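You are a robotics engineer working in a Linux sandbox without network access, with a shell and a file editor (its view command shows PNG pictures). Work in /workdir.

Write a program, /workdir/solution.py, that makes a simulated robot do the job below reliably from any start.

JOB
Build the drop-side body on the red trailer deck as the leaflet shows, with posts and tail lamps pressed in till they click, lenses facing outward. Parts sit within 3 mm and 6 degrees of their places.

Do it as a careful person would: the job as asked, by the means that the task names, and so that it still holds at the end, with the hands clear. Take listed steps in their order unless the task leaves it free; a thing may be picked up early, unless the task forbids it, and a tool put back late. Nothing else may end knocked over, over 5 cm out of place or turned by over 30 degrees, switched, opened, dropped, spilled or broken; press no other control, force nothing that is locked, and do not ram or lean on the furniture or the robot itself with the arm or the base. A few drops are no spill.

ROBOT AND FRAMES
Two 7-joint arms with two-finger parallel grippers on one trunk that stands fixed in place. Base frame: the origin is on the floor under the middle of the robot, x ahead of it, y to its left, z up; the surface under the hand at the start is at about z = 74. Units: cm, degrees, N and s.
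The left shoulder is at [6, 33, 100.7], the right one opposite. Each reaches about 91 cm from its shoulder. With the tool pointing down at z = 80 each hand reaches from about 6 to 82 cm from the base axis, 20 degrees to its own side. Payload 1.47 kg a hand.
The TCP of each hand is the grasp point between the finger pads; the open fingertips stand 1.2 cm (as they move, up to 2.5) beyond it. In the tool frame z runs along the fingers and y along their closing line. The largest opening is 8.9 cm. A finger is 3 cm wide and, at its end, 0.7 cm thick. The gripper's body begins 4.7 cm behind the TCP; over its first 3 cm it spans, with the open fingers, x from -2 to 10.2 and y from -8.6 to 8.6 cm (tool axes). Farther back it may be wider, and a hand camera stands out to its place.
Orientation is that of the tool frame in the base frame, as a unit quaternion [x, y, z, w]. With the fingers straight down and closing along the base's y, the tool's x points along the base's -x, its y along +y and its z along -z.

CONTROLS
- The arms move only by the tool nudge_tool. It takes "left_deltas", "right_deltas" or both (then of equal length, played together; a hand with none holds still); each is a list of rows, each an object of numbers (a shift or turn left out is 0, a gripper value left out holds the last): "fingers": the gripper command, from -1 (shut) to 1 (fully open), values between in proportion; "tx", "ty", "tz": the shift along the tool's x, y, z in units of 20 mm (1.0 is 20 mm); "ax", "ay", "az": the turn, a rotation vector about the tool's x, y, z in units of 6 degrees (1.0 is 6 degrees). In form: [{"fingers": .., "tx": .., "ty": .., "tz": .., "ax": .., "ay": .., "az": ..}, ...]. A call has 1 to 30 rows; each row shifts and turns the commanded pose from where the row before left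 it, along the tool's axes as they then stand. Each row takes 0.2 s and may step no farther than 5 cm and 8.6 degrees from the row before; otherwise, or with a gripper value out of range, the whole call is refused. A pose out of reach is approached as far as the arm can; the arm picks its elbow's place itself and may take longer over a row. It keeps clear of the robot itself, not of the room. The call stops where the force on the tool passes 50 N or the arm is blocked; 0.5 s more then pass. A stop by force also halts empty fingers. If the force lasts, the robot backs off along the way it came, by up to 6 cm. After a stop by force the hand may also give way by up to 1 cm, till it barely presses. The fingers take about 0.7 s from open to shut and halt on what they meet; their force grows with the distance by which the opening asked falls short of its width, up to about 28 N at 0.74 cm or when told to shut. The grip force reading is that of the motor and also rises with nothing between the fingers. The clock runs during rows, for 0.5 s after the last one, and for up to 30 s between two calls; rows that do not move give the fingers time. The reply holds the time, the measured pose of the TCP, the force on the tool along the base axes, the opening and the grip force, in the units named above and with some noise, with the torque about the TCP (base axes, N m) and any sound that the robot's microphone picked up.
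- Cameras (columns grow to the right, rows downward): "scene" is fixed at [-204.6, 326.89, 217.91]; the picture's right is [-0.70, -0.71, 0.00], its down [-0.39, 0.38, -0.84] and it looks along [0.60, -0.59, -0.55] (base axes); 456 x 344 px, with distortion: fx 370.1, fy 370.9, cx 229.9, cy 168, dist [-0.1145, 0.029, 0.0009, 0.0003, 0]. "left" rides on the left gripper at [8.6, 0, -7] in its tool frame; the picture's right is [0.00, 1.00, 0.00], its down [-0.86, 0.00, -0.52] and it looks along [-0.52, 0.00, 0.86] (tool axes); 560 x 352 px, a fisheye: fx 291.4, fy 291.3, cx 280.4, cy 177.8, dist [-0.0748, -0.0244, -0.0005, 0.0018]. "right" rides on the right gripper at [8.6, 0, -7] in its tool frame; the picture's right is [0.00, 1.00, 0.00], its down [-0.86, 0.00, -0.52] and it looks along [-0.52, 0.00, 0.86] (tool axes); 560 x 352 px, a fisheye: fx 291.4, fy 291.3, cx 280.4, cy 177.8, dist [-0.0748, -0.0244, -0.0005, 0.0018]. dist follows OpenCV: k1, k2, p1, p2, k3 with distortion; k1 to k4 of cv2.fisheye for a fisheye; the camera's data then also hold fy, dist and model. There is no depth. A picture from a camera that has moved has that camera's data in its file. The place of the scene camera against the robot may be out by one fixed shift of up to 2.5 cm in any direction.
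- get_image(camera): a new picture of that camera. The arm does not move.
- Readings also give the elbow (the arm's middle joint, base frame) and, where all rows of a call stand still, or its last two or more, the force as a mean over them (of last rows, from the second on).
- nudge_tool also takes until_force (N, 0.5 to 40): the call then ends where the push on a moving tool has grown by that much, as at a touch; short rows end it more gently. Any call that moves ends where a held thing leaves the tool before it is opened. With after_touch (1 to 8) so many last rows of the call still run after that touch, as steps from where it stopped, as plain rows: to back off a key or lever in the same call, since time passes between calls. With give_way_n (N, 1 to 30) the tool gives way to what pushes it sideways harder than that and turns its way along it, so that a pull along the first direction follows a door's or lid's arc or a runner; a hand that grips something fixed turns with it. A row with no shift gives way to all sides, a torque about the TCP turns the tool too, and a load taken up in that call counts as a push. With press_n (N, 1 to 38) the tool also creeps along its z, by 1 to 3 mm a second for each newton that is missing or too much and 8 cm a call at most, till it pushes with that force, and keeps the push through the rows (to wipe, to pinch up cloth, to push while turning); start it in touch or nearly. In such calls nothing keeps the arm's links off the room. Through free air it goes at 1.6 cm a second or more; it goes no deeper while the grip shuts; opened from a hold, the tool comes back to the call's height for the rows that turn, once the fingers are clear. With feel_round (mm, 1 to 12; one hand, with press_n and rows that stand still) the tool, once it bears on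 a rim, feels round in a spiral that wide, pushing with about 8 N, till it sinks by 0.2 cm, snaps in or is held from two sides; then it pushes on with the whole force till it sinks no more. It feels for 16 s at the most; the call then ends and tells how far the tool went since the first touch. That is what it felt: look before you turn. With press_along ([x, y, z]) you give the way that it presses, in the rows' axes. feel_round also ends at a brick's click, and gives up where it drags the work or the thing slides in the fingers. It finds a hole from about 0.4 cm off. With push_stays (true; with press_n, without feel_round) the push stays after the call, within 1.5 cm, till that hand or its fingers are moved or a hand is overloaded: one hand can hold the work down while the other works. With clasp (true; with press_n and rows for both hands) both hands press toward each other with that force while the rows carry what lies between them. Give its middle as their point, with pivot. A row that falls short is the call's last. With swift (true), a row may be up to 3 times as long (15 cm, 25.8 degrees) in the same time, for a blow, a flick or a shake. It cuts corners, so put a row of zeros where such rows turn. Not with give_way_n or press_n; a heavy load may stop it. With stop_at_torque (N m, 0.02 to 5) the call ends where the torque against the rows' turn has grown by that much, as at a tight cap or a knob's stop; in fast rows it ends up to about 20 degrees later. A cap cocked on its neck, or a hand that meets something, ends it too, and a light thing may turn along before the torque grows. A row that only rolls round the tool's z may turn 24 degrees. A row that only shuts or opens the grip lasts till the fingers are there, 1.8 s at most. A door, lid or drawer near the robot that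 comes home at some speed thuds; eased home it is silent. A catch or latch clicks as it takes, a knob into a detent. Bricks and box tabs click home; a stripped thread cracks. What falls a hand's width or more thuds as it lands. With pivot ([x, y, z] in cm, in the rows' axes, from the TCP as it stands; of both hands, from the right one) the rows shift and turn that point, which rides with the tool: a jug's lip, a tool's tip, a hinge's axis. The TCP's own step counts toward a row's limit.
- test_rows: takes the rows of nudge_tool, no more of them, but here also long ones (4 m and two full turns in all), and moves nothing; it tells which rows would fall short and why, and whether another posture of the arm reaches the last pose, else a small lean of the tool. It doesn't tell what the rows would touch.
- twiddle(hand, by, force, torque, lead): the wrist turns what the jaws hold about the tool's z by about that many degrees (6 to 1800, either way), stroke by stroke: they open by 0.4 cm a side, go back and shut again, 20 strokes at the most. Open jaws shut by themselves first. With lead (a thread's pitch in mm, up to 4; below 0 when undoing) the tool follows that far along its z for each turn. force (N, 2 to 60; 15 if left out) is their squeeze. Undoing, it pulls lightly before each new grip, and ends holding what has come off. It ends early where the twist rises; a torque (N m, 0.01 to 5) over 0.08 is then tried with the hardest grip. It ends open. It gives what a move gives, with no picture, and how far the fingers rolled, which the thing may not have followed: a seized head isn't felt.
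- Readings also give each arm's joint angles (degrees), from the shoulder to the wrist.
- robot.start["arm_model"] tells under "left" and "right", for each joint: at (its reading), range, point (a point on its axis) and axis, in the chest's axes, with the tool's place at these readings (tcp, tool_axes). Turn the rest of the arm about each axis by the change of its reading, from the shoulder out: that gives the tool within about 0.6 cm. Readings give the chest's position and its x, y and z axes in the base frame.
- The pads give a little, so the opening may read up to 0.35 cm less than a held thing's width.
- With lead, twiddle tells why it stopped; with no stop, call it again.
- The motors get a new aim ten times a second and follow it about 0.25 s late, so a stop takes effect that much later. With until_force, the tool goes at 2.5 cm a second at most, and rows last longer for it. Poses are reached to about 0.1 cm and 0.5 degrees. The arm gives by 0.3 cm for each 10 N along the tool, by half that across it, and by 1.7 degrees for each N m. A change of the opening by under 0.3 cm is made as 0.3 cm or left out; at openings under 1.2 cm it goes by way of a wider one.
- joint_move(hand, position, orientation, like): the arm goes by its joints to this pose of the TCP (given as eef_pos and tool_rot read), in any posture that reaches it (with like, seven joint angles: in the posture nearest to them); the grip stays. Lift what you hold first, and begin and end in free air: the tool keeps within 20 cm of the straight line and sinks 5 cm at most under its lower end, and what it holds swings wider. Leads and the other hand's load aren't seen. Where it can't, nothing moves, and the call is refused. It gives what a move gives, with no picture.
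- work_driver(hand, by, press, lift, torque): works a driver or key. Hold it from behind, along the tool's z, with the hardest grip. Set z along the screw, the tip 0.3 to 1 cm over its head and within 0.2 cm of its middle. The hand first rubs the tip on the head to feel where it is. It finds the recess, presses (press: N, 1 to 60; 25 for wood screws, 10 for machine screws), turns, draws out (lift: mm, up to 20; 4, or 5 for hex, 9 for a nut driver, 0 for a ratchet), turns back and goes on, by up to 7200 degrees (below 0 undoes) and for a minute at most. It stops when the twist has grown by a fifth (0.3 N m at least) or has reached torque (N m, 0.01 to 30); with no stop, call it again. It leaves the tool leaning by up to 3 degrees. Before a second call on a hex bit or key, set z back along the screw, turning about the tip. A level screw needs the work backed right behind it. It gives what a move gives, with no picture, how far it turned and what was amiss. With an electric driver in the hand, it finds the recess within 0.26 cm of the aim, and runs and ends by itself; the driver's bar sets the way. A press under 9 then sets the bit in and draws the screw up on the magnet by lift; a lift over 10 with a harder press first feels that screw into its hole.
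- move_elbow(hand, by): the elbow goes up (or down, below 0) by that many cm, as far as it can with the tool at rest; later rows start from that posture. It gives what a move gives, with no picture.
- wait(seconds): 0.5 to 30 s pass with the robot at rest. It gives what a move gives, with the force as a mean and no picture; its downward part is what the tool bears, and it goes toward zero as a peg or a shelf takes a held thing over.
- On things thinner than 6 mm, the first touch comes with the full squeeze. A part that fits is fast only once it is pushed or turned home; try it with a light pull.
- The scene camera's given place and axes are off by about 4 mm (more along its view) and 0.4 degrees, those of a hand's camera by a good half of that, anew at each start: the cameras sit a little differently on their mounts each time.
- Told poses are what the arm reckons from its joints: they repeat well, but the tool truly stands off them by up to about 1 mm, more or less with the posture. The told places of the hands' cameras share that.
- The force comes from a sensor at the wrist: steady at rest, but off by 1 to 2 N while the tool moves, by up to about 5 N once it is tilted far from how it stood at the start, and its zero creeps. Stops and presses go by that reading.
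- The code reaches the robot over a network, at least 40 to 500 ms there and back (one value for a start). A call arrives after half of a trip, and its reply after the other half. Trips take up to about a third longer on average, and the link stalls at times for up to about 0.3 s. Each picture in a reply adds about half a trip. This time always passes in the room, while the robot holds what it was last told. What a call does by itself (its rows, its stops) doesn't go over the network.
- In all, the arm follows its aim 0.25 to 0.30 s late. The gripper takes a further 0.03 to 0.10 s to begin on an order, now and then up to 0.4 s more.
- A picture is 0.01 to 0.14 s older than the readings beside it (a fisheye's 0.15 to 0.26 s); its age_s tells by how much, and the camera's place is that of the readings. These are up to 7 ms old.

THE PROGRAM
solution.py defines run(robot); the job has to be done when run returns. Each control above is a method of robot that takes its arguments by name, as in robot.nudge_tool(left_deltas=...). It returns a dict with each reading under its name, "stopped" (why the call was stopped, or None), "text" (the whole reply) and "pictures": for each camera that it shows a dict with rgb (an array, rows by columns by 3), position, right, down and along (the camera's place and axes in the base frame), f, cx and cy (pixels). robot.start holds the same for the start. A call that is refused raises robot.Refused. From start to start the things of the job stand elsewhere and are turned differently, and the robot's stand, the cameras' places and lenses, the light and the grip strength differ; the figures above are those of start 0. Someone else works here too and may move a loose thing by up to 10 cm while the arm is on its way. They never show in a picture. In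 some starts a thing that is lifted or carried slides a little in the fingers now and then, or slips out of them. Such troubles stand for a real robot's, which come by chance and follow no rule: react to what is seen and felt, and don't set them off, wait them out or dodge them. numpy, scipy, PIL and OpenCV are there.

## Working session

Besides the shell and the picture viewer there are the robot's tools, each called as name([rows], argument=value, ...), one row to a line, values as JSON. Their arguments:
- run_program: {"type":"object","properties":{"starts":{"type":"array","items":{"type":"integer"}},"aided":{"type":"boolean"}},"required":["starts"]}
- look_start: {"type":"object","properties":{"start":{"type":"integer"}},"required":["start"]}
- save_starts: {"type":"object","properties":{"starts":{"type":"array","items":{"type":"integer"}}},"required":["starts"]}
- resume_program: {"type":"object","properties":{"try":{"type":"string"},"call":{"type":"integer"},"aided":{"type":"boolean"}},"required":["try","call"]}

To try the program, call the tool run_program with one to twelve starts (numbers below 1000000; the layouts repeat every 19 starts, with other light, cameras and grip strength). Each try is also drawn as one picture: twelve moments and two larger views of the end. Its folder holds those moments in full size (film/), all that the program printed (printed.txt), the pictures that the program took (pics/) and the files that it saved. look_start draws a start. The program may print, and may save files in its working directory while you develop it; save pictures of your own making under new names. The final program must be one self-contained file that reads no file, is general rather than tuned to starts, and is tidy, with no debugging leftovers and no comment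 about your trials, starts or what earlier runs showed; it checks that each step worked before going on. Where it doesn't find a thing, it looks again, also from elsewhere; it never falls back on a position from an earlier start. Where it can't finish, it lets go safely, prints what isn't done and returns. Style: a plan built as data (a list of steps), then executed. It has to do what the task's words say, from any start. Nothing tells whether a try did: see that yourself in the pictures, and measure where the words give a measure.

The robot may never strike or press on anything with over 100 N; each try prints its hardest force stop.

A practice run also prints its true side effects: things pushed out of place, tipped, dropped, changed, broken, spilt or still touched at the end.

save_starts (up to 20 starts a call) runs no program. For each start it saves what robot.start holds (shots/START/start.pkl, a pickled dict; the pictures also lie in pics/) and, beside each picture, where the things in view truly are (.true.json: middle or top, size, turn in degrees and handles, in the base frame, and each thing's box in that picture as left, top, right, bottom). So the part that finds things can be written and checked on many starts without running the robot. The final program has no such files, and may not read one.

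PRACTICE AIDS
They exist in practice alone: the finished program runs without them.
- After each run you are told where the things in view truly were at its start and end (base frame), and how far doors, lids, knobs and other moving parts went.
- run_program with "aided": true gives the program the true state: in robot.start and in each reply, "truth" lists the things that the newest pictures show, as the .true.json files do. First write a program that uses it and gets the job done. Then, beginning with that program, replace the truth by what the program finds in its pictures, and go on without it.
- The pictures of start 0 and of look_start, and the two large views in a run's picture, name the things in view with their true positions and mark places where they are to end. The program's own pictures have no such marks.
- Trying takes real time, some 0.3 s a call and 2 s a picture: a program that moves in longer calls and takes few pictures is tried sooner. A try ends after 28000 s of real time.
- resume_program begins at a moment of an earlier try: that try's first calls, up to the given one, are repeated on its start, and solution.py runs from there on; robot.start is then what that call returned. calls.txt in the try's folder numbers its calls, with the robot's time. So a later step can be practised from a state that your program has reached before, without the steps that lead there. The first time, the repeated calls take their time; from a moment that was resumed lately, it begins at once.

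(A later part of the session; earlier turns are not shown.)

```bash
cd /workdir; grep -n "TROUBLE\|^TAKE\|^SEAT\|^OFFER\|^REST\|^SWEEP\|^DRAG\|INSPECT\|FOUND\|FIND AGAIN\|DROP" runs/039_start87/log.txt | cut -c1-150 | awk -F: '$1>0' | tail -75
```

```text
174:TAKE fire extinguisher left lean 47 at [42.00 -0.67 84.00] real 452
185:SEAT fire extinguisher left lean 0 at [59.79 19.10 77.69] real 476
202:INSPECT
210:SWEEP toolbox left lean 22 at [53.12 40.88 74.00] real 519
217:  TROUBLE the toolbox had to be pulled into the open
219:  FIND AGAIN toolbox
235:  FOUND [53.17 40.95 75.53] up [0.00 0.00 1.00] NoneType truth None
237:TAKE toolbox left lean 0 at [53.17 40.95 74.00] real 593
246:SEAT toolbox left lean 0 at [53.05 17.75 77.68] real 614
263:INSPECT
273:TAKE post right lean 0 at [68.35 -35.22 76.00] real 656
284:SEAT post right lean 0 at [48.17 12.87 78.50] real 674
299:TAKE post right lean 0 at [68.82 -39.96 76.02] real 717
308:SEAT post right lean 0 at [50.91 -2.79 78.53] real 736
322:TAKE post right lean 0 at [69.37 -44.71 76.04] real 767
331:SEAT post right lean 0 at [53.66 -18.55 78.56] real 783
345:TAKE post right lean 0 at [72.91 -34.89 76.05] real 815
354:SEAT post right lean 0 at [69.37 -15.75 78.53] real 830
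369:TAKE post right lean 15 at [73.44 -39.42 76.07] real 867
378:SEAT post right lean 15 at [66.61 -0.02 78.52] real 881
392:TAKE post right lean 30 at [74.06 -44.15 76.08] real 921
401:SEAT post right lean 30 at [63.77 15.64 78.49] real 937
415:TAKE side panel left lean 0 at [70.19 37.47 74.80] real 966
426:SEAT side panel left lean 0 at [49.38 5.08 78.52] real 985
443:TAKE side panel left lean 0 at [73.29 36.33 74.77] real 1011
452:SEAT side panel left lean 0 at [65.30 7.79 78.48] real 1026
469:TAKE side panel left lean 15 at [76.31 35.29 74.72] real 1052
478:SEAT side panel left lean 15 at [52.29 -10.73 78.49] real 1068
496:TAKE side panel left lean 30 at [79.51 34.08 74.68] real 1105
505:SEAT side panel left lean 30 at [68.09 -8.02 78.50] real 1121
523:DRAG panel comb left lean 0 at [75.95 34.65 73.86] real 1175
534:TAKE tailgate left lean 30 at [80.53 32.98 74.65] real 1195
544:SEAT tailgate left lean 30 at [61.59 -17.32 78.50] real 1212
561:DRAG panel comb left lean 0 at [70.11 34.73 73.84] real 1241
572:TAKE headboard left lean 15 at [77.87 31.91 74.62] real 1264
583:SEAT headboard left lean 15 at [56.11 14.23 78.45] real 1280
600:DRAG panel comb left lean 0 at [78.31 34.74 73.83] real 1340
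612:TAKE roof bow right lean 0 at [45.85 -35.27 75.00] real 1361
623:SEAT roof bow right lean 0 at [58.82 -1.51 83.66] real 1375
640:TAKE roof bow right lean 0 at [49.79 -35.62 74.97] real 1396
649:SEAT roof bow right lean 0 at [61.48 -17.20 83.71] real 1408
666:TAKE roof bow right lean 0 at [53.77 -36.18 74.96] real 1430
675:SEAT roof bow right lean 0 at [55.83 14.29 83.65] real 1440
677:  TROUBLE the roof bow slipped out of the fingers
678:   #440 t1135 r DROP [56.14 6.81 103.75] e [0.00 0.00 0.00] 0.0 F [ 4. -3.  1.] w0.00 stopped (right): the held thing left the tool; cp is now the
680:  FIND AGAIN roof bow
697:  FOUND [59.57 -13.00 81.76] up [0.32 0.95 -0.02] NoneType truth None
699:TAKE roof bow left lean 1 at [60.42 -16.91 81.83] real 1490
709:OFFER roof bow left lean 49 at [42.86 4.32 86.03] real 1508
724:TAKE roof bow right lean 42 at [42.86 4.32 86.03] real 1526
736:SEAT roof bow right lean 0 at [55.83 14.29 83.65] real 1540
765:INSPECT
853:  FIND AGAIN roof bow
871:  FOUND [67.68 10.54 80.18] up [-0.29 -0.32 0.90] NoneType truth None
873:  FIND AGAIN roof bow
887:  FOUND [58.73 -1.90 87.95] up [0.00 -0.11 0.99] NoneType truth None
889:TAKE roof bow right lean 7 at [58.65 -1.45 83.98] real 1704
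897:SEAT roof bow right lean 0 at [58.82 -1.52 83.69] real 1716
917:INSPECT
957:TAKE roof bow left lean 22 at [66.05 9.94 76.58] real 1753
967:SEAT roof bow left lean 30 at [61.65 -17.28 83.71] real 1765
974:  TROUBLE there is no clear way for the right hand
991:TAKE ridge pole left lean 20 at [75.14 -4.83 77.40] real 1796
1008:SEAT ridge pole left lean 0 at [58.80 -1.58 91.08] real 1811
1032:INSPECT
1098:  FIND AGAIN roof bow
1132:  FOUND [92.68 17.50 85.90] up [-0.62 0.70 -0.36] NoneType truth None
1134:SWEEP roof bow left lean 45 at [84.46 25.01 87.32] real 1946
1140:  TROUBLE the roof bow had to be pulled into the open
1142:  FIND AGAIN roof bow
1198:  FOUND [91.40 3.98 89.71] up [0.79 0.28 -0.54] NoneType truth None
1200:TAKE roof bow right lean 87 at [94.08 1.94 91.87] real 2119
1208:  TROUBLE the roof bow was not where it had been
1210:  FIND AGAIN roof bow
1292:  FOUND [90.94 9.42 79.26] up [0.56 -0.82 0.13] NoneType truth None
```

View /workdir/runs/039_start87/film.png

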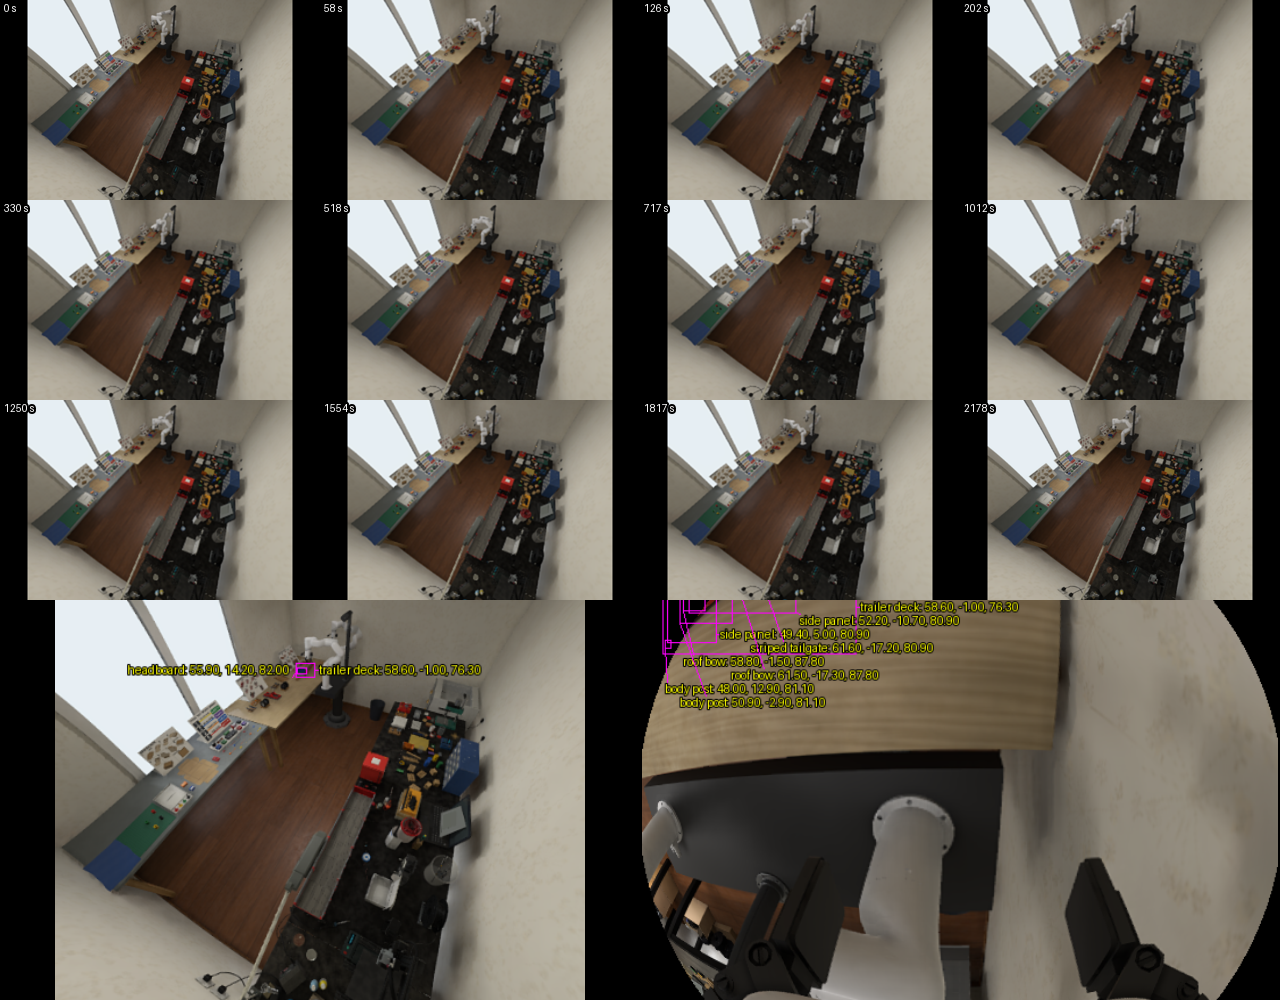

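```bash
cd /workdir; sed -n 666,764p runs/039_start87/log.txt | cut -c1-170; cat dev/y18.py
```

```text
TAKE roof bow right lean 0 at [53.77 -36.18 74.96] real 1430
   #433 t1117 r swing [51.33 -40.15 97.34] e [0.02 0.00 0.03] 0.3 F [ 0. -1.  0.] w2.64  
   #434 t1120 r slide u7 [51.33 -40.17 90.98] e [0.02 -0.02 -0.01] 0.3 F [ 0. -0.  1.] w2.64  
   #435 look r 083
  fit bow rack [0.01 -0.01 -0.01 0.00 -0.01 0.02] 0.95 154
  fit roof bow [-0.05 -0.01 -0.00 -0.15 0.13 -0.05] 0.99 96
   #436 t1125 r slide u7 [53.32 -40.19 82.99] e [0.01 0.01 0.01] 0.4 F [ 1. -0.  1.] w2.64  
   #437 t1127 r fing0.0 [53.32 -40.18 83.01] e [0.01 0.02 0.03] 0.3 F [ 0. -1.  1.] w0.99  
   #438 t1129 r slide u9 [53.33 -40.22 86.04] e [0.02 -0.02 0.06] 0.3 F [ 1. -0.  0.] w0.99  
SEAT roof bow right lean 0 at [55.83 14.29 83.65] real 1440
   #439 t1132 r slide [53.30 -40.22 102.78] e [-0.01 -0.02 0.01] 0.2 F [ 1. -1.  0.] w0.99  
  TROUBLE the roof bow slipped out of the fingers
   #440 t1135 r DROP [56.14 6.81 103.75] e [0.00 0.00 0.00] 0.0 F [ 4. -3.  1.] w0.00 stopped (right): the held thing left the tool; cp is now the measured one thud
== resume at 440
  FIND AGAIN roof bow
   #441 t1138 r swing [27.02 -39.99 107.99] e [0.02 0.01 -0.01] 0.3 F [ 1. -0.  0.] w0.00  
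   #442 t1139 l fing8.9 [26.98 40.02 108.03] e [-0.02 0.02 0.03] 0.1 F [ 1.  0. -0.] w8.87  
   #443 t1142 l swing [56.48 9.17 97.27] e [-0.02 -0.03 0.01] 0.2 F [ 1.  0. -0.] w8.87  
   #444 look l 084
   #445 t1146 l swing [59.75 6.70 97.55] e [0.01 0.01 0.04] 0.3 F [ 1.  0. -1.] w8.87  
   #446 look l 085
   #447 t1152 l swing [60.13 9.45 97.52] e [0.02 -0.02 0.01] 0.2 F [ 1.  0. -1.] w8.87  
   #448 look l 086
  search 0.64 0.48 0.37 [ 59.7 -12.9  81.9]
   #449 t1162 l swing [26.98 39.97 108.03] e [-0.02 -0.03 0.03] 0.3 F [ 1.  1. -0.] w8.87  
   #450 t1164 r fing8.9 [27.00 -40.00 108.04] e [0.00 0.00 0.04] 0.3 F [ 1. -0.  1.] w8.87  
   #451 t1167 r swing [63.61 -11.03 99.31] e [-0.02 0.12 -0.01] 0.3 F [ 1. -0.  1.] w8.87  
   #452 look r 087
   #453 t1170 r swing [58.90 -10.21 99.65] e [-0.02 -0.01 0.02] 0.1 F [ 1. -0.  0.] w8.87  
   #454 look r 088
  search 0.66 0.65 0.65 [ 59.6 -13.   81.8]
  FOUND [59.57 -13.00 81.76] up [0.32 0.95 -0.02] NoneType truth None
== resume at 454
TAKE roof bow left lean 1 at [60.42 -16.91 81.83] real 1490
   #455 t1187 r swing [27.02 -39.99 107.98] e [0.02 0.01 -0.02] 0.2 F [ 0. -1.  1.] w8.87  
   #456 t1189 l fing2.2 [27.02 39.98 107.99] e [0.02 -0.02 -0.01] 0.3 F [ 1.  1. -1.] w2.15  
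   #457 t1193 l swing [55.37 -10.77 97.34] e [0.02 0.06 -0.01] 0.3 F [ 1.  1. -1.] w2.15  
   #458 t1196 l slide u7 [55.36 -10.83 92.93] e [0.01 0.00 0.04] 0.1 F [ 1.  0. -1.] w2.15  
   #459 look l 089
  fit roof bow [0.02 0.04 -0.00 -0.00 0.00 0.42] 0.66 115
   #460 t1202 l slide u7 [57.45 -10.79 84.88] e [-0.03 -0.00 -0.01] 0.1 F [ 1.  0. -0.] w2.15  
   #461 t1203 l fing0.0 [57.44 -10.79 84.91] e [-0.04 -0.00 0.02] 0.1 F [ 1.  0. -0.] w0.61  
   #462 t1205 l slide u9 [57.43 -10.74 87.85] e [-0.05 0.05 -0.04] 0.1 F [ 1.  0. -1.] w0.61  
OFFER roof bow left lean 49 at [42.86 4.32 86.03] real 1508
   #463 t1208 l slide [56.59 -8.87 100.98] e [-0.13 0.07 -0.04] 0.1 F [ 1.  1. -2.] w0.61  
   REFUSED left it found no way there; nothing moved
   #465 t1211 l swing [49.16 -7.08 105.32] e [0.00 0.00 0.03] 0.1 F [ 1.  1. -1.] w0.61  
   #466 t1214 l swing [44.25 2.51 104.46] e [-0.02 -0.02 0.01] 0.1 F [ 1.  1. -1.] w0.61  
   #466 t1214 l swing [44.25 2.51 104.46] e [-0.02 -0.02 0.01] 0.1 F [ 1.  1. -1.] w0.61  
   #467 t1219 l slide u7 [44.20 2.51 93.12] e [-0.07 -0.02 0.02] 0.3 F [ 1.  0. -1.] w0.61  
   #468 look l 090
  fit load [-0.00 0.00 0.00 -0.00 -0.00 -0.00] 0.00 0
   #469 t1223 r swing [46.77 -6.60 101.12] e [-0.03 0.01 -0.01] 0.1 F [ 1. -0.  0.] w8.87  
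   #470 look r 091
  fit deck [0.11 -0.20 -0.04 0.04 -0.17 -0.05] 0.64 420
  fit roof bow [0.14 -0.01 0.03 0.12 3.52 0.09] 0.68 93
   #471 t1227 r swing [27.02 -39.98 107.98] e [0.02 0.02 -0.02] 0.3 F [-0. -1.  0.] w8.87  
  SIDE [0.25 -0.13 -0.12] 3.4 
TAKE roof bow right lean 42 at [42.86 4.32 86.03] real 1526
   #472 t1229 r fing2.6 [27.01 -39.98 107.99] e [0.01 0.02 -0.01] 0.3 F [ 0. -1.  1.] w2.55  
   #473 t1233 r swing [38.39 -6.04 98.19] e [0.01 0.03 0.00] 0.4 F [ 0. -0.  0.] w2.55  
   #474 t1234 r slide u7 [38.40 -6.09 97.40] e [0.02 -0.02 0.04] 0.4 F [ 0. -0.  0.] w2.55  
   #475 look r 092
  fit roof bow [-0.15 -0.12 -0.00 -0.29 -0.05 -0.68] 0.86 64
  fit roof bow [-0.15 -0.12 -0.00 -0.29 -0.05 -0.68] 0.86 64
   #476 t1239 r slide u7 [39.98 -2.74 90.58] e [-0.06 0.06 0.01] 0.2 F [ 0. -0. -0.] w2.55  
   #477 t1241 r fing0.0 [40.00 -2.78 90.58] e [-0.04 0.02 0.01] 0.3 F [ 0. -0.  0.] w0.99  
   #478 t1242 l fing2.2 [44.25 2.54 93.13] e [-0.02 0.01 0.03] 0.1 F [ 1.  0. -1.] w2.20  
   #479 t1245 l slide [41.54 6.29 99.33] e [-0.07 0.03 -0.04] 0.1 F [ 1.  0. -1.] w2.20  
   #480 t1247 l swing [26.96 39.96 108.05] e [-0.04 -0.04 0.05] 0.3 F [ 1.  1. -1.] w2.20  
SEAT roof bow right lean 0 at [55.83 14.29 83.65] real 1540
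   #481 t1249 r slide [39.96 -2.83 102.39] e [-0.08 -0.03 0.05] 0.3 F [ 0. -0. -0.] w0.99  
   REFUSED right it found no way there; nothing moved
   #483 t1254 r swing [46.50 7.25 105.74] e [-0.02 0.00 -0.01] 0.3 F [ 0. -0.  0.] w0.99  
   REFUSED right it found no way there; nothing moved
   #485 t1257 r swing [49.70 10.76 104.64] e [0.05 -0.03 0.02] 0.3 F [ 0. -0.  0.] w0.99  
   #486 t1260 r swing [51.87 13.53 102.75] e [0.03 -0.06 0.02] 0.3 F [ 1. -1. -0.] w0.99  
   #486 t1260 r swing [51.87 13.53 102.75] e [0.03 -0.06 0.02] 0.3 F [ 1. -1. -0.] w0.99  
   #486 t1260 r swing [51.87 13.53 102.75] e [0.03 -0.06 0.02] 0.3 F [ 1. -1. -0.] w0.99  
   #487 t1264 r slide u7 [51.84 13.59 94.60] e [-0.00 -0.00 0.03] 0.3 F [ 0. -1.  1.] w0.99  
   #488 look r 093
  fit deck [0.05 0.04 0.00 0.00 -0.02 0.13] 0.67 710
  fit load [0.01 0.00 0.01 -0.00 -0.14 0.03] 0.00 0
   #489 t1267 l fing8.9 [27.00 39.94 108.01] e [0.00 -0.06 0.01] 0.3 F [ 1.  0. -1.] w8.87  
   #490 t1270 l swing [54.24 25.70 99.69] e [0.06 -0.05 0.01] 0.2 F [ 1.  0. -1.] w8.87  
   #491 look l 094
  fit deck [0.09 -0.07 0.06 -0.11 -0.06 -0.17] 0.69 490
  fit roof bow [0.29 0.01 0.36 0.01 -2.98 -0.03] 0.66 112
   #492 t1275 l swing [27.02 39.97 107.97] e [0.02 -0.03 -0.03] 0.2 F [ 1.  0. -1.] w8.87  
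  SIDE [-0.11 0.01 -0.11] 3.0 
   #493 t1276 r slide [52.24 13.66 94.43] e [0.03 -0.01 0.01] 0.2 F [ 0. -1.  0.] w0.99  
   #494 t1279 r slide u5 [52.29 13.67 92.10] e [0.08 -0.00 0.68] 0.3 F [ 0. -1.  2.] w0.99 stopped in row 10 (right): UF 
  inserted True [0.08 -0.00 0.08]
   #495 t1280 r fing2.6 [52.29 13.66 92.09] e [0.08 -0.01 -0.01] 0.3 F [ 0. -1.  1.] w2.61  
   #496 t1283 r slide [50.47 13.74 100.08] e [-0.01 0.01 -0.01] 0.2 F [ 0. -1.  1.] w2.61  
   #497 look r 095
  fit deck [-0.00 -0.07 0.00 0.00 0.00 -0.04] 0.72 815
  fit roof bow [0.02 -0.01 0.05 -0.06 -0.11 -0.09] 0.94 148
  misfit 0.05 0.2
from lib2 import *
KINDS={k.name:k for k in (DECK,COMB,POST_BLOCK,BOW_RACK,POLE_REST,LEAFLET,TOOLBOX,LAMP,EXTINGUISHER,LAMP_BLOCK,POST,BOW,POLE,SIDE_PANEL,TAILGATE,HEADBOARD)}
# y18.py run zoom cols id:kind ...
run=glob.glob('/workdir/runs/'+sys.argv[1]+'*')[0]; ims=[]
for a in sys.argv[4:]:
    i,*ks=a.split(':'); v=ldv(f'{run}/v_{int(i):03d}.pkl'); marks=[]
    for k in ks:
        T=min([(T,n) for n,T,p in v.things if k in n],key=lambda e:np.linalg.norm(carry(e[0],KINDS[e[1]].shape.centre)-v.tool[:3,3])+(50 if e[1]!=k and any(n==k for n,_,_ in v.things) else 0))
        o=Solids.join([TABLE,v.fingers]+[KINDS[n].shape.solids.at(t) for n,t,p in v.things if t is not T[0]]); marks+=edge_marks(v,KINDS[T[1]].shape,T[0],o)
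    ims.append(show(v,(40,0,520,352),float(sys.argv[2]),marks=marks))
tile(ims,int(sys.argv[3]))
```

```bash
cd /workdir; sed -n 765,1010p runs/039_start87/log.txt | grep -v " swing \|^  fit \(side\|tailg\|headb\|toolb\|fire\)\|inspect \(side\|tailg\|headb\|toolb\|fire\)" | cut -c1-150
```

```text
INSPECT
   #500 look l 096
  fit deck [0.10 -0.08 -0.00 0.01 -0.02 -0.03] 0.72 806
   #502 t1296 r fing8.9 [27.01 -39.98 108.02] e [0.01 0.02 0.02] 0.1 F [ 1. -0.  1.] w8.87  
   #504 look r 097
  fit deck [-0.17 0.11 -0.00 -0.01 0.00 0.03] 0.74 849
  fit roof bow [0.13 -0.03 0.07 -0.71 -0.54 -0.07] 0.54 103
  inspect roof bow 0.54 103 [0.17 -0.08 0.07 -0.71 -0.54 -0.07]
  fit roof bow [0.01 -0.04 0.01 0.16 0.03 -0.28] 0.22 44
  inspect roof bow 0.22 44 [0.01 -0.03 0.01 0.16 0.03 -0.28]
   #506 look r 098
  fit deck [0.04 0.04 -0.02 -0.02 -0.01 0.01] 0.63 773
  fit roof bow [0.05 0.01 0.00 -0.02 -0.06 -0.25] 0.17 72
  inspect roof bow 0.17 72 [0.05 0.01 0.00 -0.02 -0.06 -0.25]
   #508 look r 099
  fit deck [-0.04 -0.05 0.00 -0.00 0.00 -0.08] 0.58 570
  fit roof bow [-0.01 -0.15 0.01 0.21 0.05 0.18] 0.22 79
  inspect roof bow 0.22 79 [-0.01 -0.13 0.01 0.21 0.05 0.18]
   #510 look r 100
  fit deck [0.09 -0.02 -0.01 -0.00 -0.00 0.08] 0.65 598
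  fit roof bow [0.01 0.12 0.00 -0.21 0.00 -0.29] 0.12 71
  inspect roof bow 0.12 71 [0.01 0.10 0.00 -0.21 0.00 -0.29]
   #512 look r 101
  fit deck [-0.04 0.01 -0.00 -0.00 0.00 0.05] 0.72 660
  fit roof bow [-0.05 0.02 -0.01 -0.02 0.21 0.01] 0.12 83
  inspect roof bow 0.12 83 [-0.07 0.02 -0.01 -0.02 0.21 0.01]
  fit roof bow [0.04 0.06 0.00 -0.25 -0.42 -0.85] 0.27 73
  inspect roof bow 0.27 73 [0.07 0.04 0.00 -0.25 -0.42 -0.85]
  fit roof bow [0.01 0.05 0.02 0.15 -0.07 -0.13] 0.24 69
  inspect roof bow 0.24 69 [0.02 0.07 0.02 0.15 -0.07 -0.13]
  fit roof bow [0.03 -0.00 0.00 0.08 -0.26 0.03] 0.25 89
  inspect roof bow 0.25 89 [0.05 0.00 0.00 0.08 -0.26 0.03]
   #514 look r 102
  fit deck [-0.02 0.09 0.01 0.00 -0.01 -0.05] 0.71 804
  fit roof bow [0.00 -0.00 0.01 0.02 -0.01 -0.06] 0.16 69
  inspect roof bow 0.16 69 [0.00 -0.00 0.01 0.02 -0.01 -0.06]
   #516 look r 103
  fit deck [-0.02 -0.09 0.00 0.01 0.00 0.03] 0.68 827
  fit roof bow [0.02 -0.05 0.02 -0.00 -0.10 -0.05] 0.19 89
  inspect roof bow 0.19 89 [0.02 -0.05 0.02 -0.00 -0.10 -0.05]
   #518 look r 104
  fit deck [0.07 0.01 0.01 0.00 -0.00 0.02] 0.71 848
  fit roof bow [-0.03 -0.03 0.01 -0.07 0.04 0.27] 0.07 87
  inspect roof bow 0.07 87 [-0.03 -0.04 0.01 -0.07 0.04 0.27]
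   #520 look r 105
  fit deck [0.03 0.03 -0.01 -0.01 0.01 -0.06] 0.71 828
  fit roof bow [0.04 0.03 0.01 0.12 -0.10 -0.17] 0.18 91
  inspect roof bow 0.18 91 [0.05 0.04 0.01 0.12 -0.10 -0.17]
   #523 t1344 l slide u7 [53.17 20.29 95.97] e [0.02 -0.01 -0.02] 0.3 F [ 1.  0. -1.] w8.87  
   #524 look l 106
  fit deck [0.09 -0.08 0.03 0.02 0.01 -0.01] 0.73 786
== resume at 524
  FIND AGAIN roof bow
   #525 t1347 l slide [53.14 20.30 96.59] e [-0.01 0.00 -0.01] 0.1 F [ 1.  0. -1.] w8.87  
   #528 look r 107
   #530 look r 108
   #532 look r 109
  search 0.57 0.46 0.23 [57.7  5.2 80.1]
   #535 t1378 l slide u7 [59.35 3.87 92.75] e [0.01 0.02 0.02] 0.2 F [ 0.  0. -1.] w8.87  
   #536 look l 110
   #537 t1380 l slide [59.34 3.84 96.11] e [0.00 -0.01 0.01] 0.2 F [ 0.  1. -1.] w8.87  
   #539 look l 111
  search 0.53 0.22 0.14 [67.7 10.5 80.2]
  FOUND [67.68 10.54 80.18] up [-0.29 -0.32 0.90] NoneType truth None
== resume at 539
  FIND AGAIN roof bow
   #542 look r 112
   #544 look r 113
   #546 look r 114
  search 0.76 0.76 0.14 [58.7 -1.9 88. ]
   #548 look r 115
   #550 look r 116
  search 0.03 0.03 0.03 [60.5 -1.8 79.1]
  FOUND [58.73 -1.90 87.95] up [0.00 -0.11 0.99] NoneType truth None
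== resume at 550
TAKE roof bow right lean 7 at [58.65 -1.45 83.98] real 1704
   #551 t1452 r fing2.6 [58.09 -1.08 101.04] e [-0.05 0.01 -0.03] 0.4 F [ 0. -0.  1.] w2.55  
   #553 look r 117
  fit roof bow [0.01 -0.02 -0.00 0.00 0.00 -0.05] 0.97 86
   #554 t1460 r slide u7 [58.83 -2.42 92.25] e [-0.01 -0.01 0.01] 0.3 F [ 0. -1.  0.] w2.55  
   #555 t1462 r fing0.0 [58.85 -2.45 92.27] e [0.01 -0.04 0.03] 0.3 F [ 0. -1.  0.] w0.99  
   #556 t1464 r slide u9 [58.86 -2.45 95.21] e [0.02 -0.04 -0.03] 0.3 F [ 0. -0.  1.] w0.99  
SEAT roof bow right lean 0 at [58.82 -1.52 83.69] real 1716
   #557 t1466 r slide u7 [58.87 -1.50 95.03] e [0.06 0.01 0.09] 0.3 F [ 0. -1.  0.] w0.99  
   #558 look r 118
  fit deck [-0.22 0.04 0.02 0.01 -0.01 0.05] 0.82 1067
  fit load [0.01 -0.00 0.06 0.00 0.09 0.01] 0.00 0
   #560 look l 119
  fit deck [0.23 -0.02 0.06 -0.08 0.04 -0.13] 0.80 523
  fit roof bow [-0.11 -0.01 0.28 0.01 0.06 -0.02] 0.66 105
  SIDE [0.03 -0.02 -0.30] 0.1 
   #562 t1476 r slide [58.70 -1.47 94.80] e [0.00 -0.00 0.00] 0.3 F [ 1. -1.  0.] w0.99  
   #563 t1479 r slide u5 [58.73 -1.45 92.30] e [0.03 0.02 0.50] 0.2 F [ 1. -1.  0.] w0.99 stopped in row 10 (right): UF 
  inserted True [0.03 0.02 -0.10]
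   #564 t1481 r fing2.6 [58.73 -1.45 92.29] e [0.03 0.02 -0.02] 0.2 F [ 1. -0.  1.] w2.64  
   #565 t1483 r slide [56.66 -1.47 100.28] e [-0.06 -0.01 -0.03] 0.3 F [ 0. -1.  0.] w2.64  
   #566 look r 120
  fit deck [0.03 0.04 0.00 -0.00 -0.02 0.06] 0.78 1021
  fit roof bow [0.00 -0.00 0.05 -0.06 0.10 0.02] 0.96 84
  misfit 0.05 0.1
INSPECT
   #569 look l 121
  fit deck [0.19 -0.09 -0.02 0.01 -0.01 -0.11] 0.82 766
   #571 t1496 r fing8.9 [27.00 -40.03 107.99] e [0.00 -0.03 -0.01] 0.3 F [ 1. -0.  1.] w8.87  
   #573 look r 122
  fit deck [-0.15 0.09 -0.01 -0.00 0.00 0.00] 0.81 828
  fit roof bow [0.10 -0.02 0.07 -0.56 -0.48 -0.12] 0.51 103
  inspect roof bow 0.51 103 [0.13 -0.06 0.07 -0.56 -0.48 -0.12]
  fit roof bow [0.16 -0.11 0.01 -0.09 -0.29 0.20] 0.93 74
  inspect roof bow 0.93 74 [0.18 -0.12 0.01 -0.09 -0.29 0.20]
   #576 t1506 l slide u7 [53.07 20.25 96.02] e [-0.01 -0.03 -0.00] 0.3 F [ 1.  1. -1.] w8.87  
   #577 look l 123
  fit deck [0.17 -0.06 0.03 0.03 0.01 -0.00] 0.80 832
== resume at 577
TAKE roof bow left lean 22 at [66.05 9.94 76.58] real 1753
   #578 t1510 l fing2.6 [53.07 20.25 96.04] e [-0.01 -0.03 0.02] 0.3 F [ 1.  1. -1.] w2.55  
   #579 t1511 l slide [53.07 20.25 97.77] e [-0.01 -0.03 0.01] 0.3 F [ 1.  1. -1.] w2.55  
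   #581 t1517 l slide u7 [67.35 13.04 92.08] e [0.02 -0.03 0.01] 0.3 F [ 1.  1. -1.] w2.55  
   #582 look l 124
  fit roof bow [-0.02 -0.02 0.00 -0.00 0.00 0.23] 0.94 89
   #583 t1522 l slide u7 [69.58 11.13 84.40] e [-0.04 -0.08 -0.04] 0.2 F [ 1.  1. -1.] w2.55  
   #584 t1523 l fing0.0 [69.59 11.17 84.44] e [-0.03 -0.04 0.00] 0.2 F [ 1.  1. -1.] w0.99  
   #585 t1526 l slide u9 [69.64 11.21 87.47] e [0.02 -0.00 0.03] 0.3 F [ 1.  1. -2.] w0.99  
SEAT roof bow left lean 30 at [61.65 -17.28 83.71] real 1765
   #586 t1529 l slide [62.28 14.29 105.18] e [0.03 -0.03 -0.03] 0.3 F [ 1.  1. -2.] w0.99  
   #588 t1537 l slide u7 [61.68 -17.23 95.42] e [0.01 0.04 0.09] 0.3 F [ 1.  1. -1.] w0.99  
   #589 look l 125
  fit deck [-0.00 -0.07 0.01 0.00 0.01 -0.02] 0.70 615
  fit load [-0.00 -0.00 0.01 0.02 0.24 -0.02] 0.00 0
  TROUBLE there is no clear way for the right hand
   #591 look r 126
  fit deck [-0.10 0.16 -0.10 -0.11 0.00 -0.01] 0.70 432
  fit roof bow [-0.08 0.01 0.06 -0.02 1.19 -0.07] 0.66 82
  SIDE [-0.03 0.09 -0.09] 1.1 
   #593 t1547 l slide [61.74 -17.33 94.90] e [0.03 -0.01 -0.04] 0.2 F [ 1.  1. -1.] w0.99  
   #594 t1550 l slide u5 [61.76 -17.27 92.46] e [0.05 0.05 0.52] 0.2 F [ 1.  2. -0.] w0.99 stopped in row 10 (left): UF 
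  inserted True [0.05 0.05 -0.08]
   #595 t1552 l fing2.6 [61.75 -17.29 92.46] e [0.04 0.03 -0.00] 0.2 F [ 1.  1. -1.] w2.64  
   #596 t1554 l slide [57.40 -17.76 99.80] e [0.06 -0.01 -0.05] 0.2 F [ 1.  1. -1.] w2.64  
   #597 look l 127
  fit deck [-0.01 0.01 -0.01 0.01 0.01 -0.03] 0.71 724
  fit roof bow [0.02 0.03 0.17 0.55 -0.28 0.00] 0.99 93
  misfit 0.18 0.6
== resume at 597
TAKE ridge pole left lean 20 at [75.14 -4.83 77.40] real 1796
   #598 t1558 l fing8.9 [57.39 -17.77 99.84] e [0.05 -0.02 -0.01] 0.1 F [ 1.  1. -1.] w8.87  
   #600 look l 128
  fit pole rest [0.35 0.07 -0.00 0.00 0.00 -0.47] 0.59 223
  fit ridge pole [0.01 -0.11 -0.01 0.00 0.01 0.36] 0.74 125
  misfit 0.03 0.4
   #601 t1562 l fing2.4 [71.56 -5.36 96.67] e [-0.01 -0.00 0.01] 0.2 F [ 1.  1. -1.] w2.35  
   #602 t1564 l slide [71.55 -5.36 97.74] e [-0.02 -0.00 -0.03] 0.2 F [ 1.  1. -1.] w2.35  
   #604 t1572 l slide u7 [70.96 7.93 86.55] e [0.01 -0.05 -0.03] 0.1 F [ 1.  1. -1.] w2.35  
   #605 look l 129
  fit pole rest [-0.06 -0.07 -0.00 0.00 -0.00 0.34] 0.57 166
  fit ridge pole [-0.00 0.06 0.00 -0.00 -0.16 -0.14] 0.88 102
   #606 t1577 l slide u7 [74.57 7.95 78.94] e [0.09 0.01 0.02] 0.4 F [ 1.  1. -1.] w2.35  
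   #607 t1578 l fing0.0 [74.53 7.91 78.92] e [0.05 -0.03 0.00] 0.3 F [ 1.  1. -1.] w0.75  
   #608 t1581 l slide u9 [74.53 7.91 81.94] e [0.05 -0.03 0.02] 0.4 F [ 1.  1. -2.] w0.75  
SEAT ridge pole left lean 0 at [58.80 -1.58 91.08] real 1811
   #609 t1583 l slide [74.47 7.90 97.50] e [-0.01 -0.04 -0.07] 0.4 F [ 1.  1. -2.] w0.75  
```

```bash
cd /workdir/dev; OMP_NUM_THREADS=1 python y18.py 039_start87 1.0 3 84 85 86 87 88 89 95 96 97
```

```text
(no output)
```

View /workdir/v/a.png

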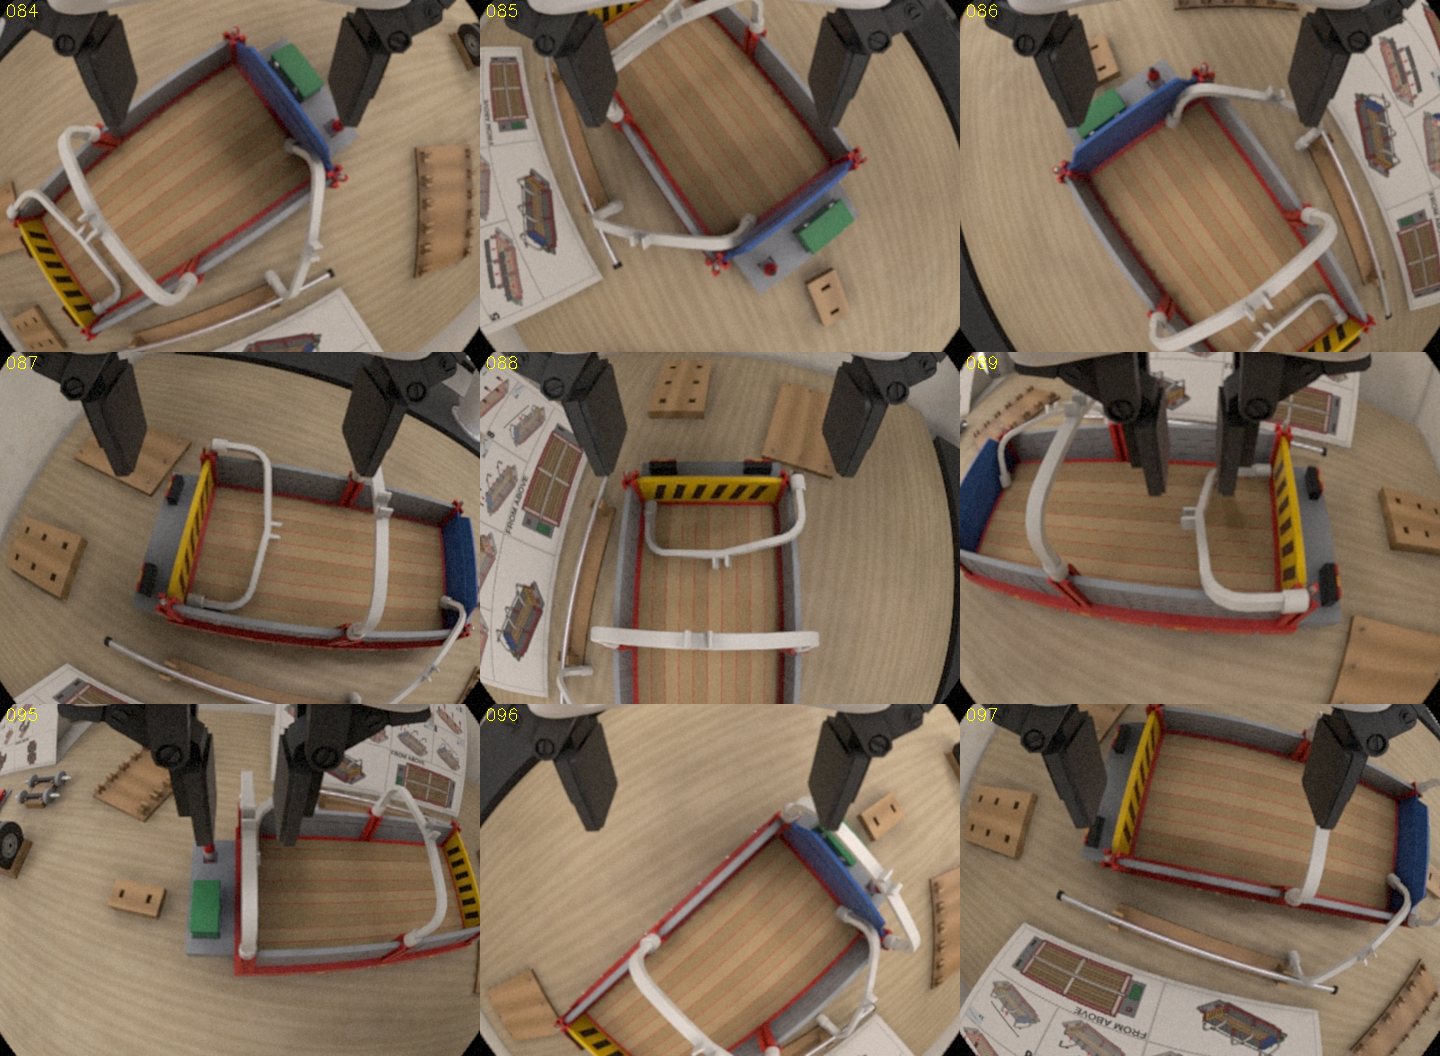

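```bash
cd /workdir; grep -n "#49[5-9]\|#50[0-4]" runs/039_start87/log.txt | cut -c1-160; sed -n 1032,1135p runs/039_start87/log.txt | grep -v " swing \|^  fit \|inspect \(side\|tailg\|headb\|toolb\|fire\)" | cut -c1-150; cd dev;  OMP_NUM_THREADS=1 python y18.py 039_start87 1.5 2 95 96 97 106
```

```text
759:   #495 t1280 r fing2.6 [52.29 13.66 92.09] e [0.08 -0.01 -0.01] 0.3 F [ 0. -1.  1.] w2.61  
760:   #496 t1283 r slide [50.47 13.74 100.08] e [-0.01 0.01 -0.01] 0.2 F [ 0. -1.  1.] w2.61  
761:   #497 look r 095
766:   #498 t1288 r swing [26.97 -40.00 107.99] e [-0.03 0.00 -0.01] 0.3 F [ 1. -1.  1.] w2.61  
767:   #499 t1290 l swing [46.21 6.54 97.01] e [0.03 -0.06 -0.01] 0.4 F [ 1.  1. -1.] w8.87  
768:   #500 look l 096
776:   #501 t1294 l swing [26.95 39.98 108.02] e [-0.05 -0.02 0.02] 0.2 F [ 1.  1. -1.] w8.87  
777:   #502 t1296 r fing8.9 [27.01 -39.98 108.02] e [0.01 0.02 0.02] 0.1 F [ 1. -0.  1.] w8.87  
778:   #503 t1298 r swing [64.54 -9.22 97.27] e [0.01 -0.01 -0.11] 0.4 F [ 1. -1.  0.] w8.87  
779:   #504 look r 097
INSPECT
   #624 look l 133
   #627 look r 134
  inspect roof bow 0.19 93 [0.10 0.04 0.01 -0.01 -0.12 0.18]
  inspect roof bow 0.26 86 [-0.06 -0.09 -0.06 0.18 -0.10 0.11]
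   #630 look l 135
  inspect roof bow 0.15 28 [0.00 0.03 0.00 -0.13 -0.01 0.06]
   #632 look l 136
  inspect roof bow 0.06 80 [0.01 -0.03 0.00 0.06 -0.01 0.13]
   #634 look l 137
  inspect roof bow 0.24 72 [-0.00 0.14 0.01 -0.23 0.00 -0.08]
   #636 look l 138
  inspect roof bow 0.22 64 [-0.02 -0.02 -0.00 -0.30 0.01 0.16]
  inspect roof bow 0.84 44 [-0.20 0.01 -0.00 -0.19 0.18 -0.08]
  inspect roof bow 0.88 63 [-0.02 -0.07 0.02 -0.18 -0.23 0.30]
  inspect ridge pole 0.68 97 [-0.00 0.00 -0.00 0.00 0.02 -0.12]
   #638 t1645 l slide u7 [53.28 20.25 96.07] e [0.02 -0.03 0.00] 0.2 F [ 1.  1. -1.] w8.87  
   #639 look l 139
== resume at 639
  FIND AGAIN roof bow
   #640 t1650 l slide u7 [52.51 15.11 97.31] e [0.02 -0.03 0.05] 0.2 F [ 1.  1. -1.] w8.87  
   #641 look l 140
   #643 look l 141
   #645 look l 142
  search 0.09 0.04 0.03 [57.4 17.1 77.5]
   #647 look l 143
   #649 t1678 l slide u7 [59.09 19.51 94.85] e [0.02 0.05 -0.04] 0.2 F [ 1.  1. -2.] w8.84  
   #650 look l 144
  search 0.11 0.03 0.03 [56.4 17.5 78.5]
   #651 t1692 l slide [59.06 19.41 96.30] e [-0.01 -0.05 -0.01] 0.2 F [ 1.  1. -2.] w8.84  
   #653 look l 145
   #655 look l 146
   #658 look r 147
   #660 look r 148
  search 0.27 0.25 0.24 [95.3  7.1 74.6]
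   #663 t1728 l slide u7 [71.29 13.64 87.27] e [-0.01 -0.01 0.01] 0.2 F [ 1.  1. -2.] w8.87  
   #664 look l 149
   #665 t1731 l slide [71.29 13.72 96.14] e [-0.01 0.07 -0.01] 0.1 F [ 1.  1. -2.] w8.84  
   #667 t1736 l slide u7 [73.85 16.06 92.09] e [-0.02 -0.05 0.04] 0.1 F [ 1.  1. -1.] w8.84  
   #668 look l 150
  search 0.41 0.30 0.26 [92.7 17.5 85.9]
  FOUND [92.68 17.50 85.90] up [-0.62 0.70 -0.36] NoneType truth None
== resume at 668
SWEEP roof bow left lean 45 at [84.46 25.01 87.32] real 1946
   #669 t1748 l fing0.0 [73.85 16.06 92.10] e [-0.02 -0.05 0.05] 0.1 F [ 1.  1. -2.] w0.00  
```

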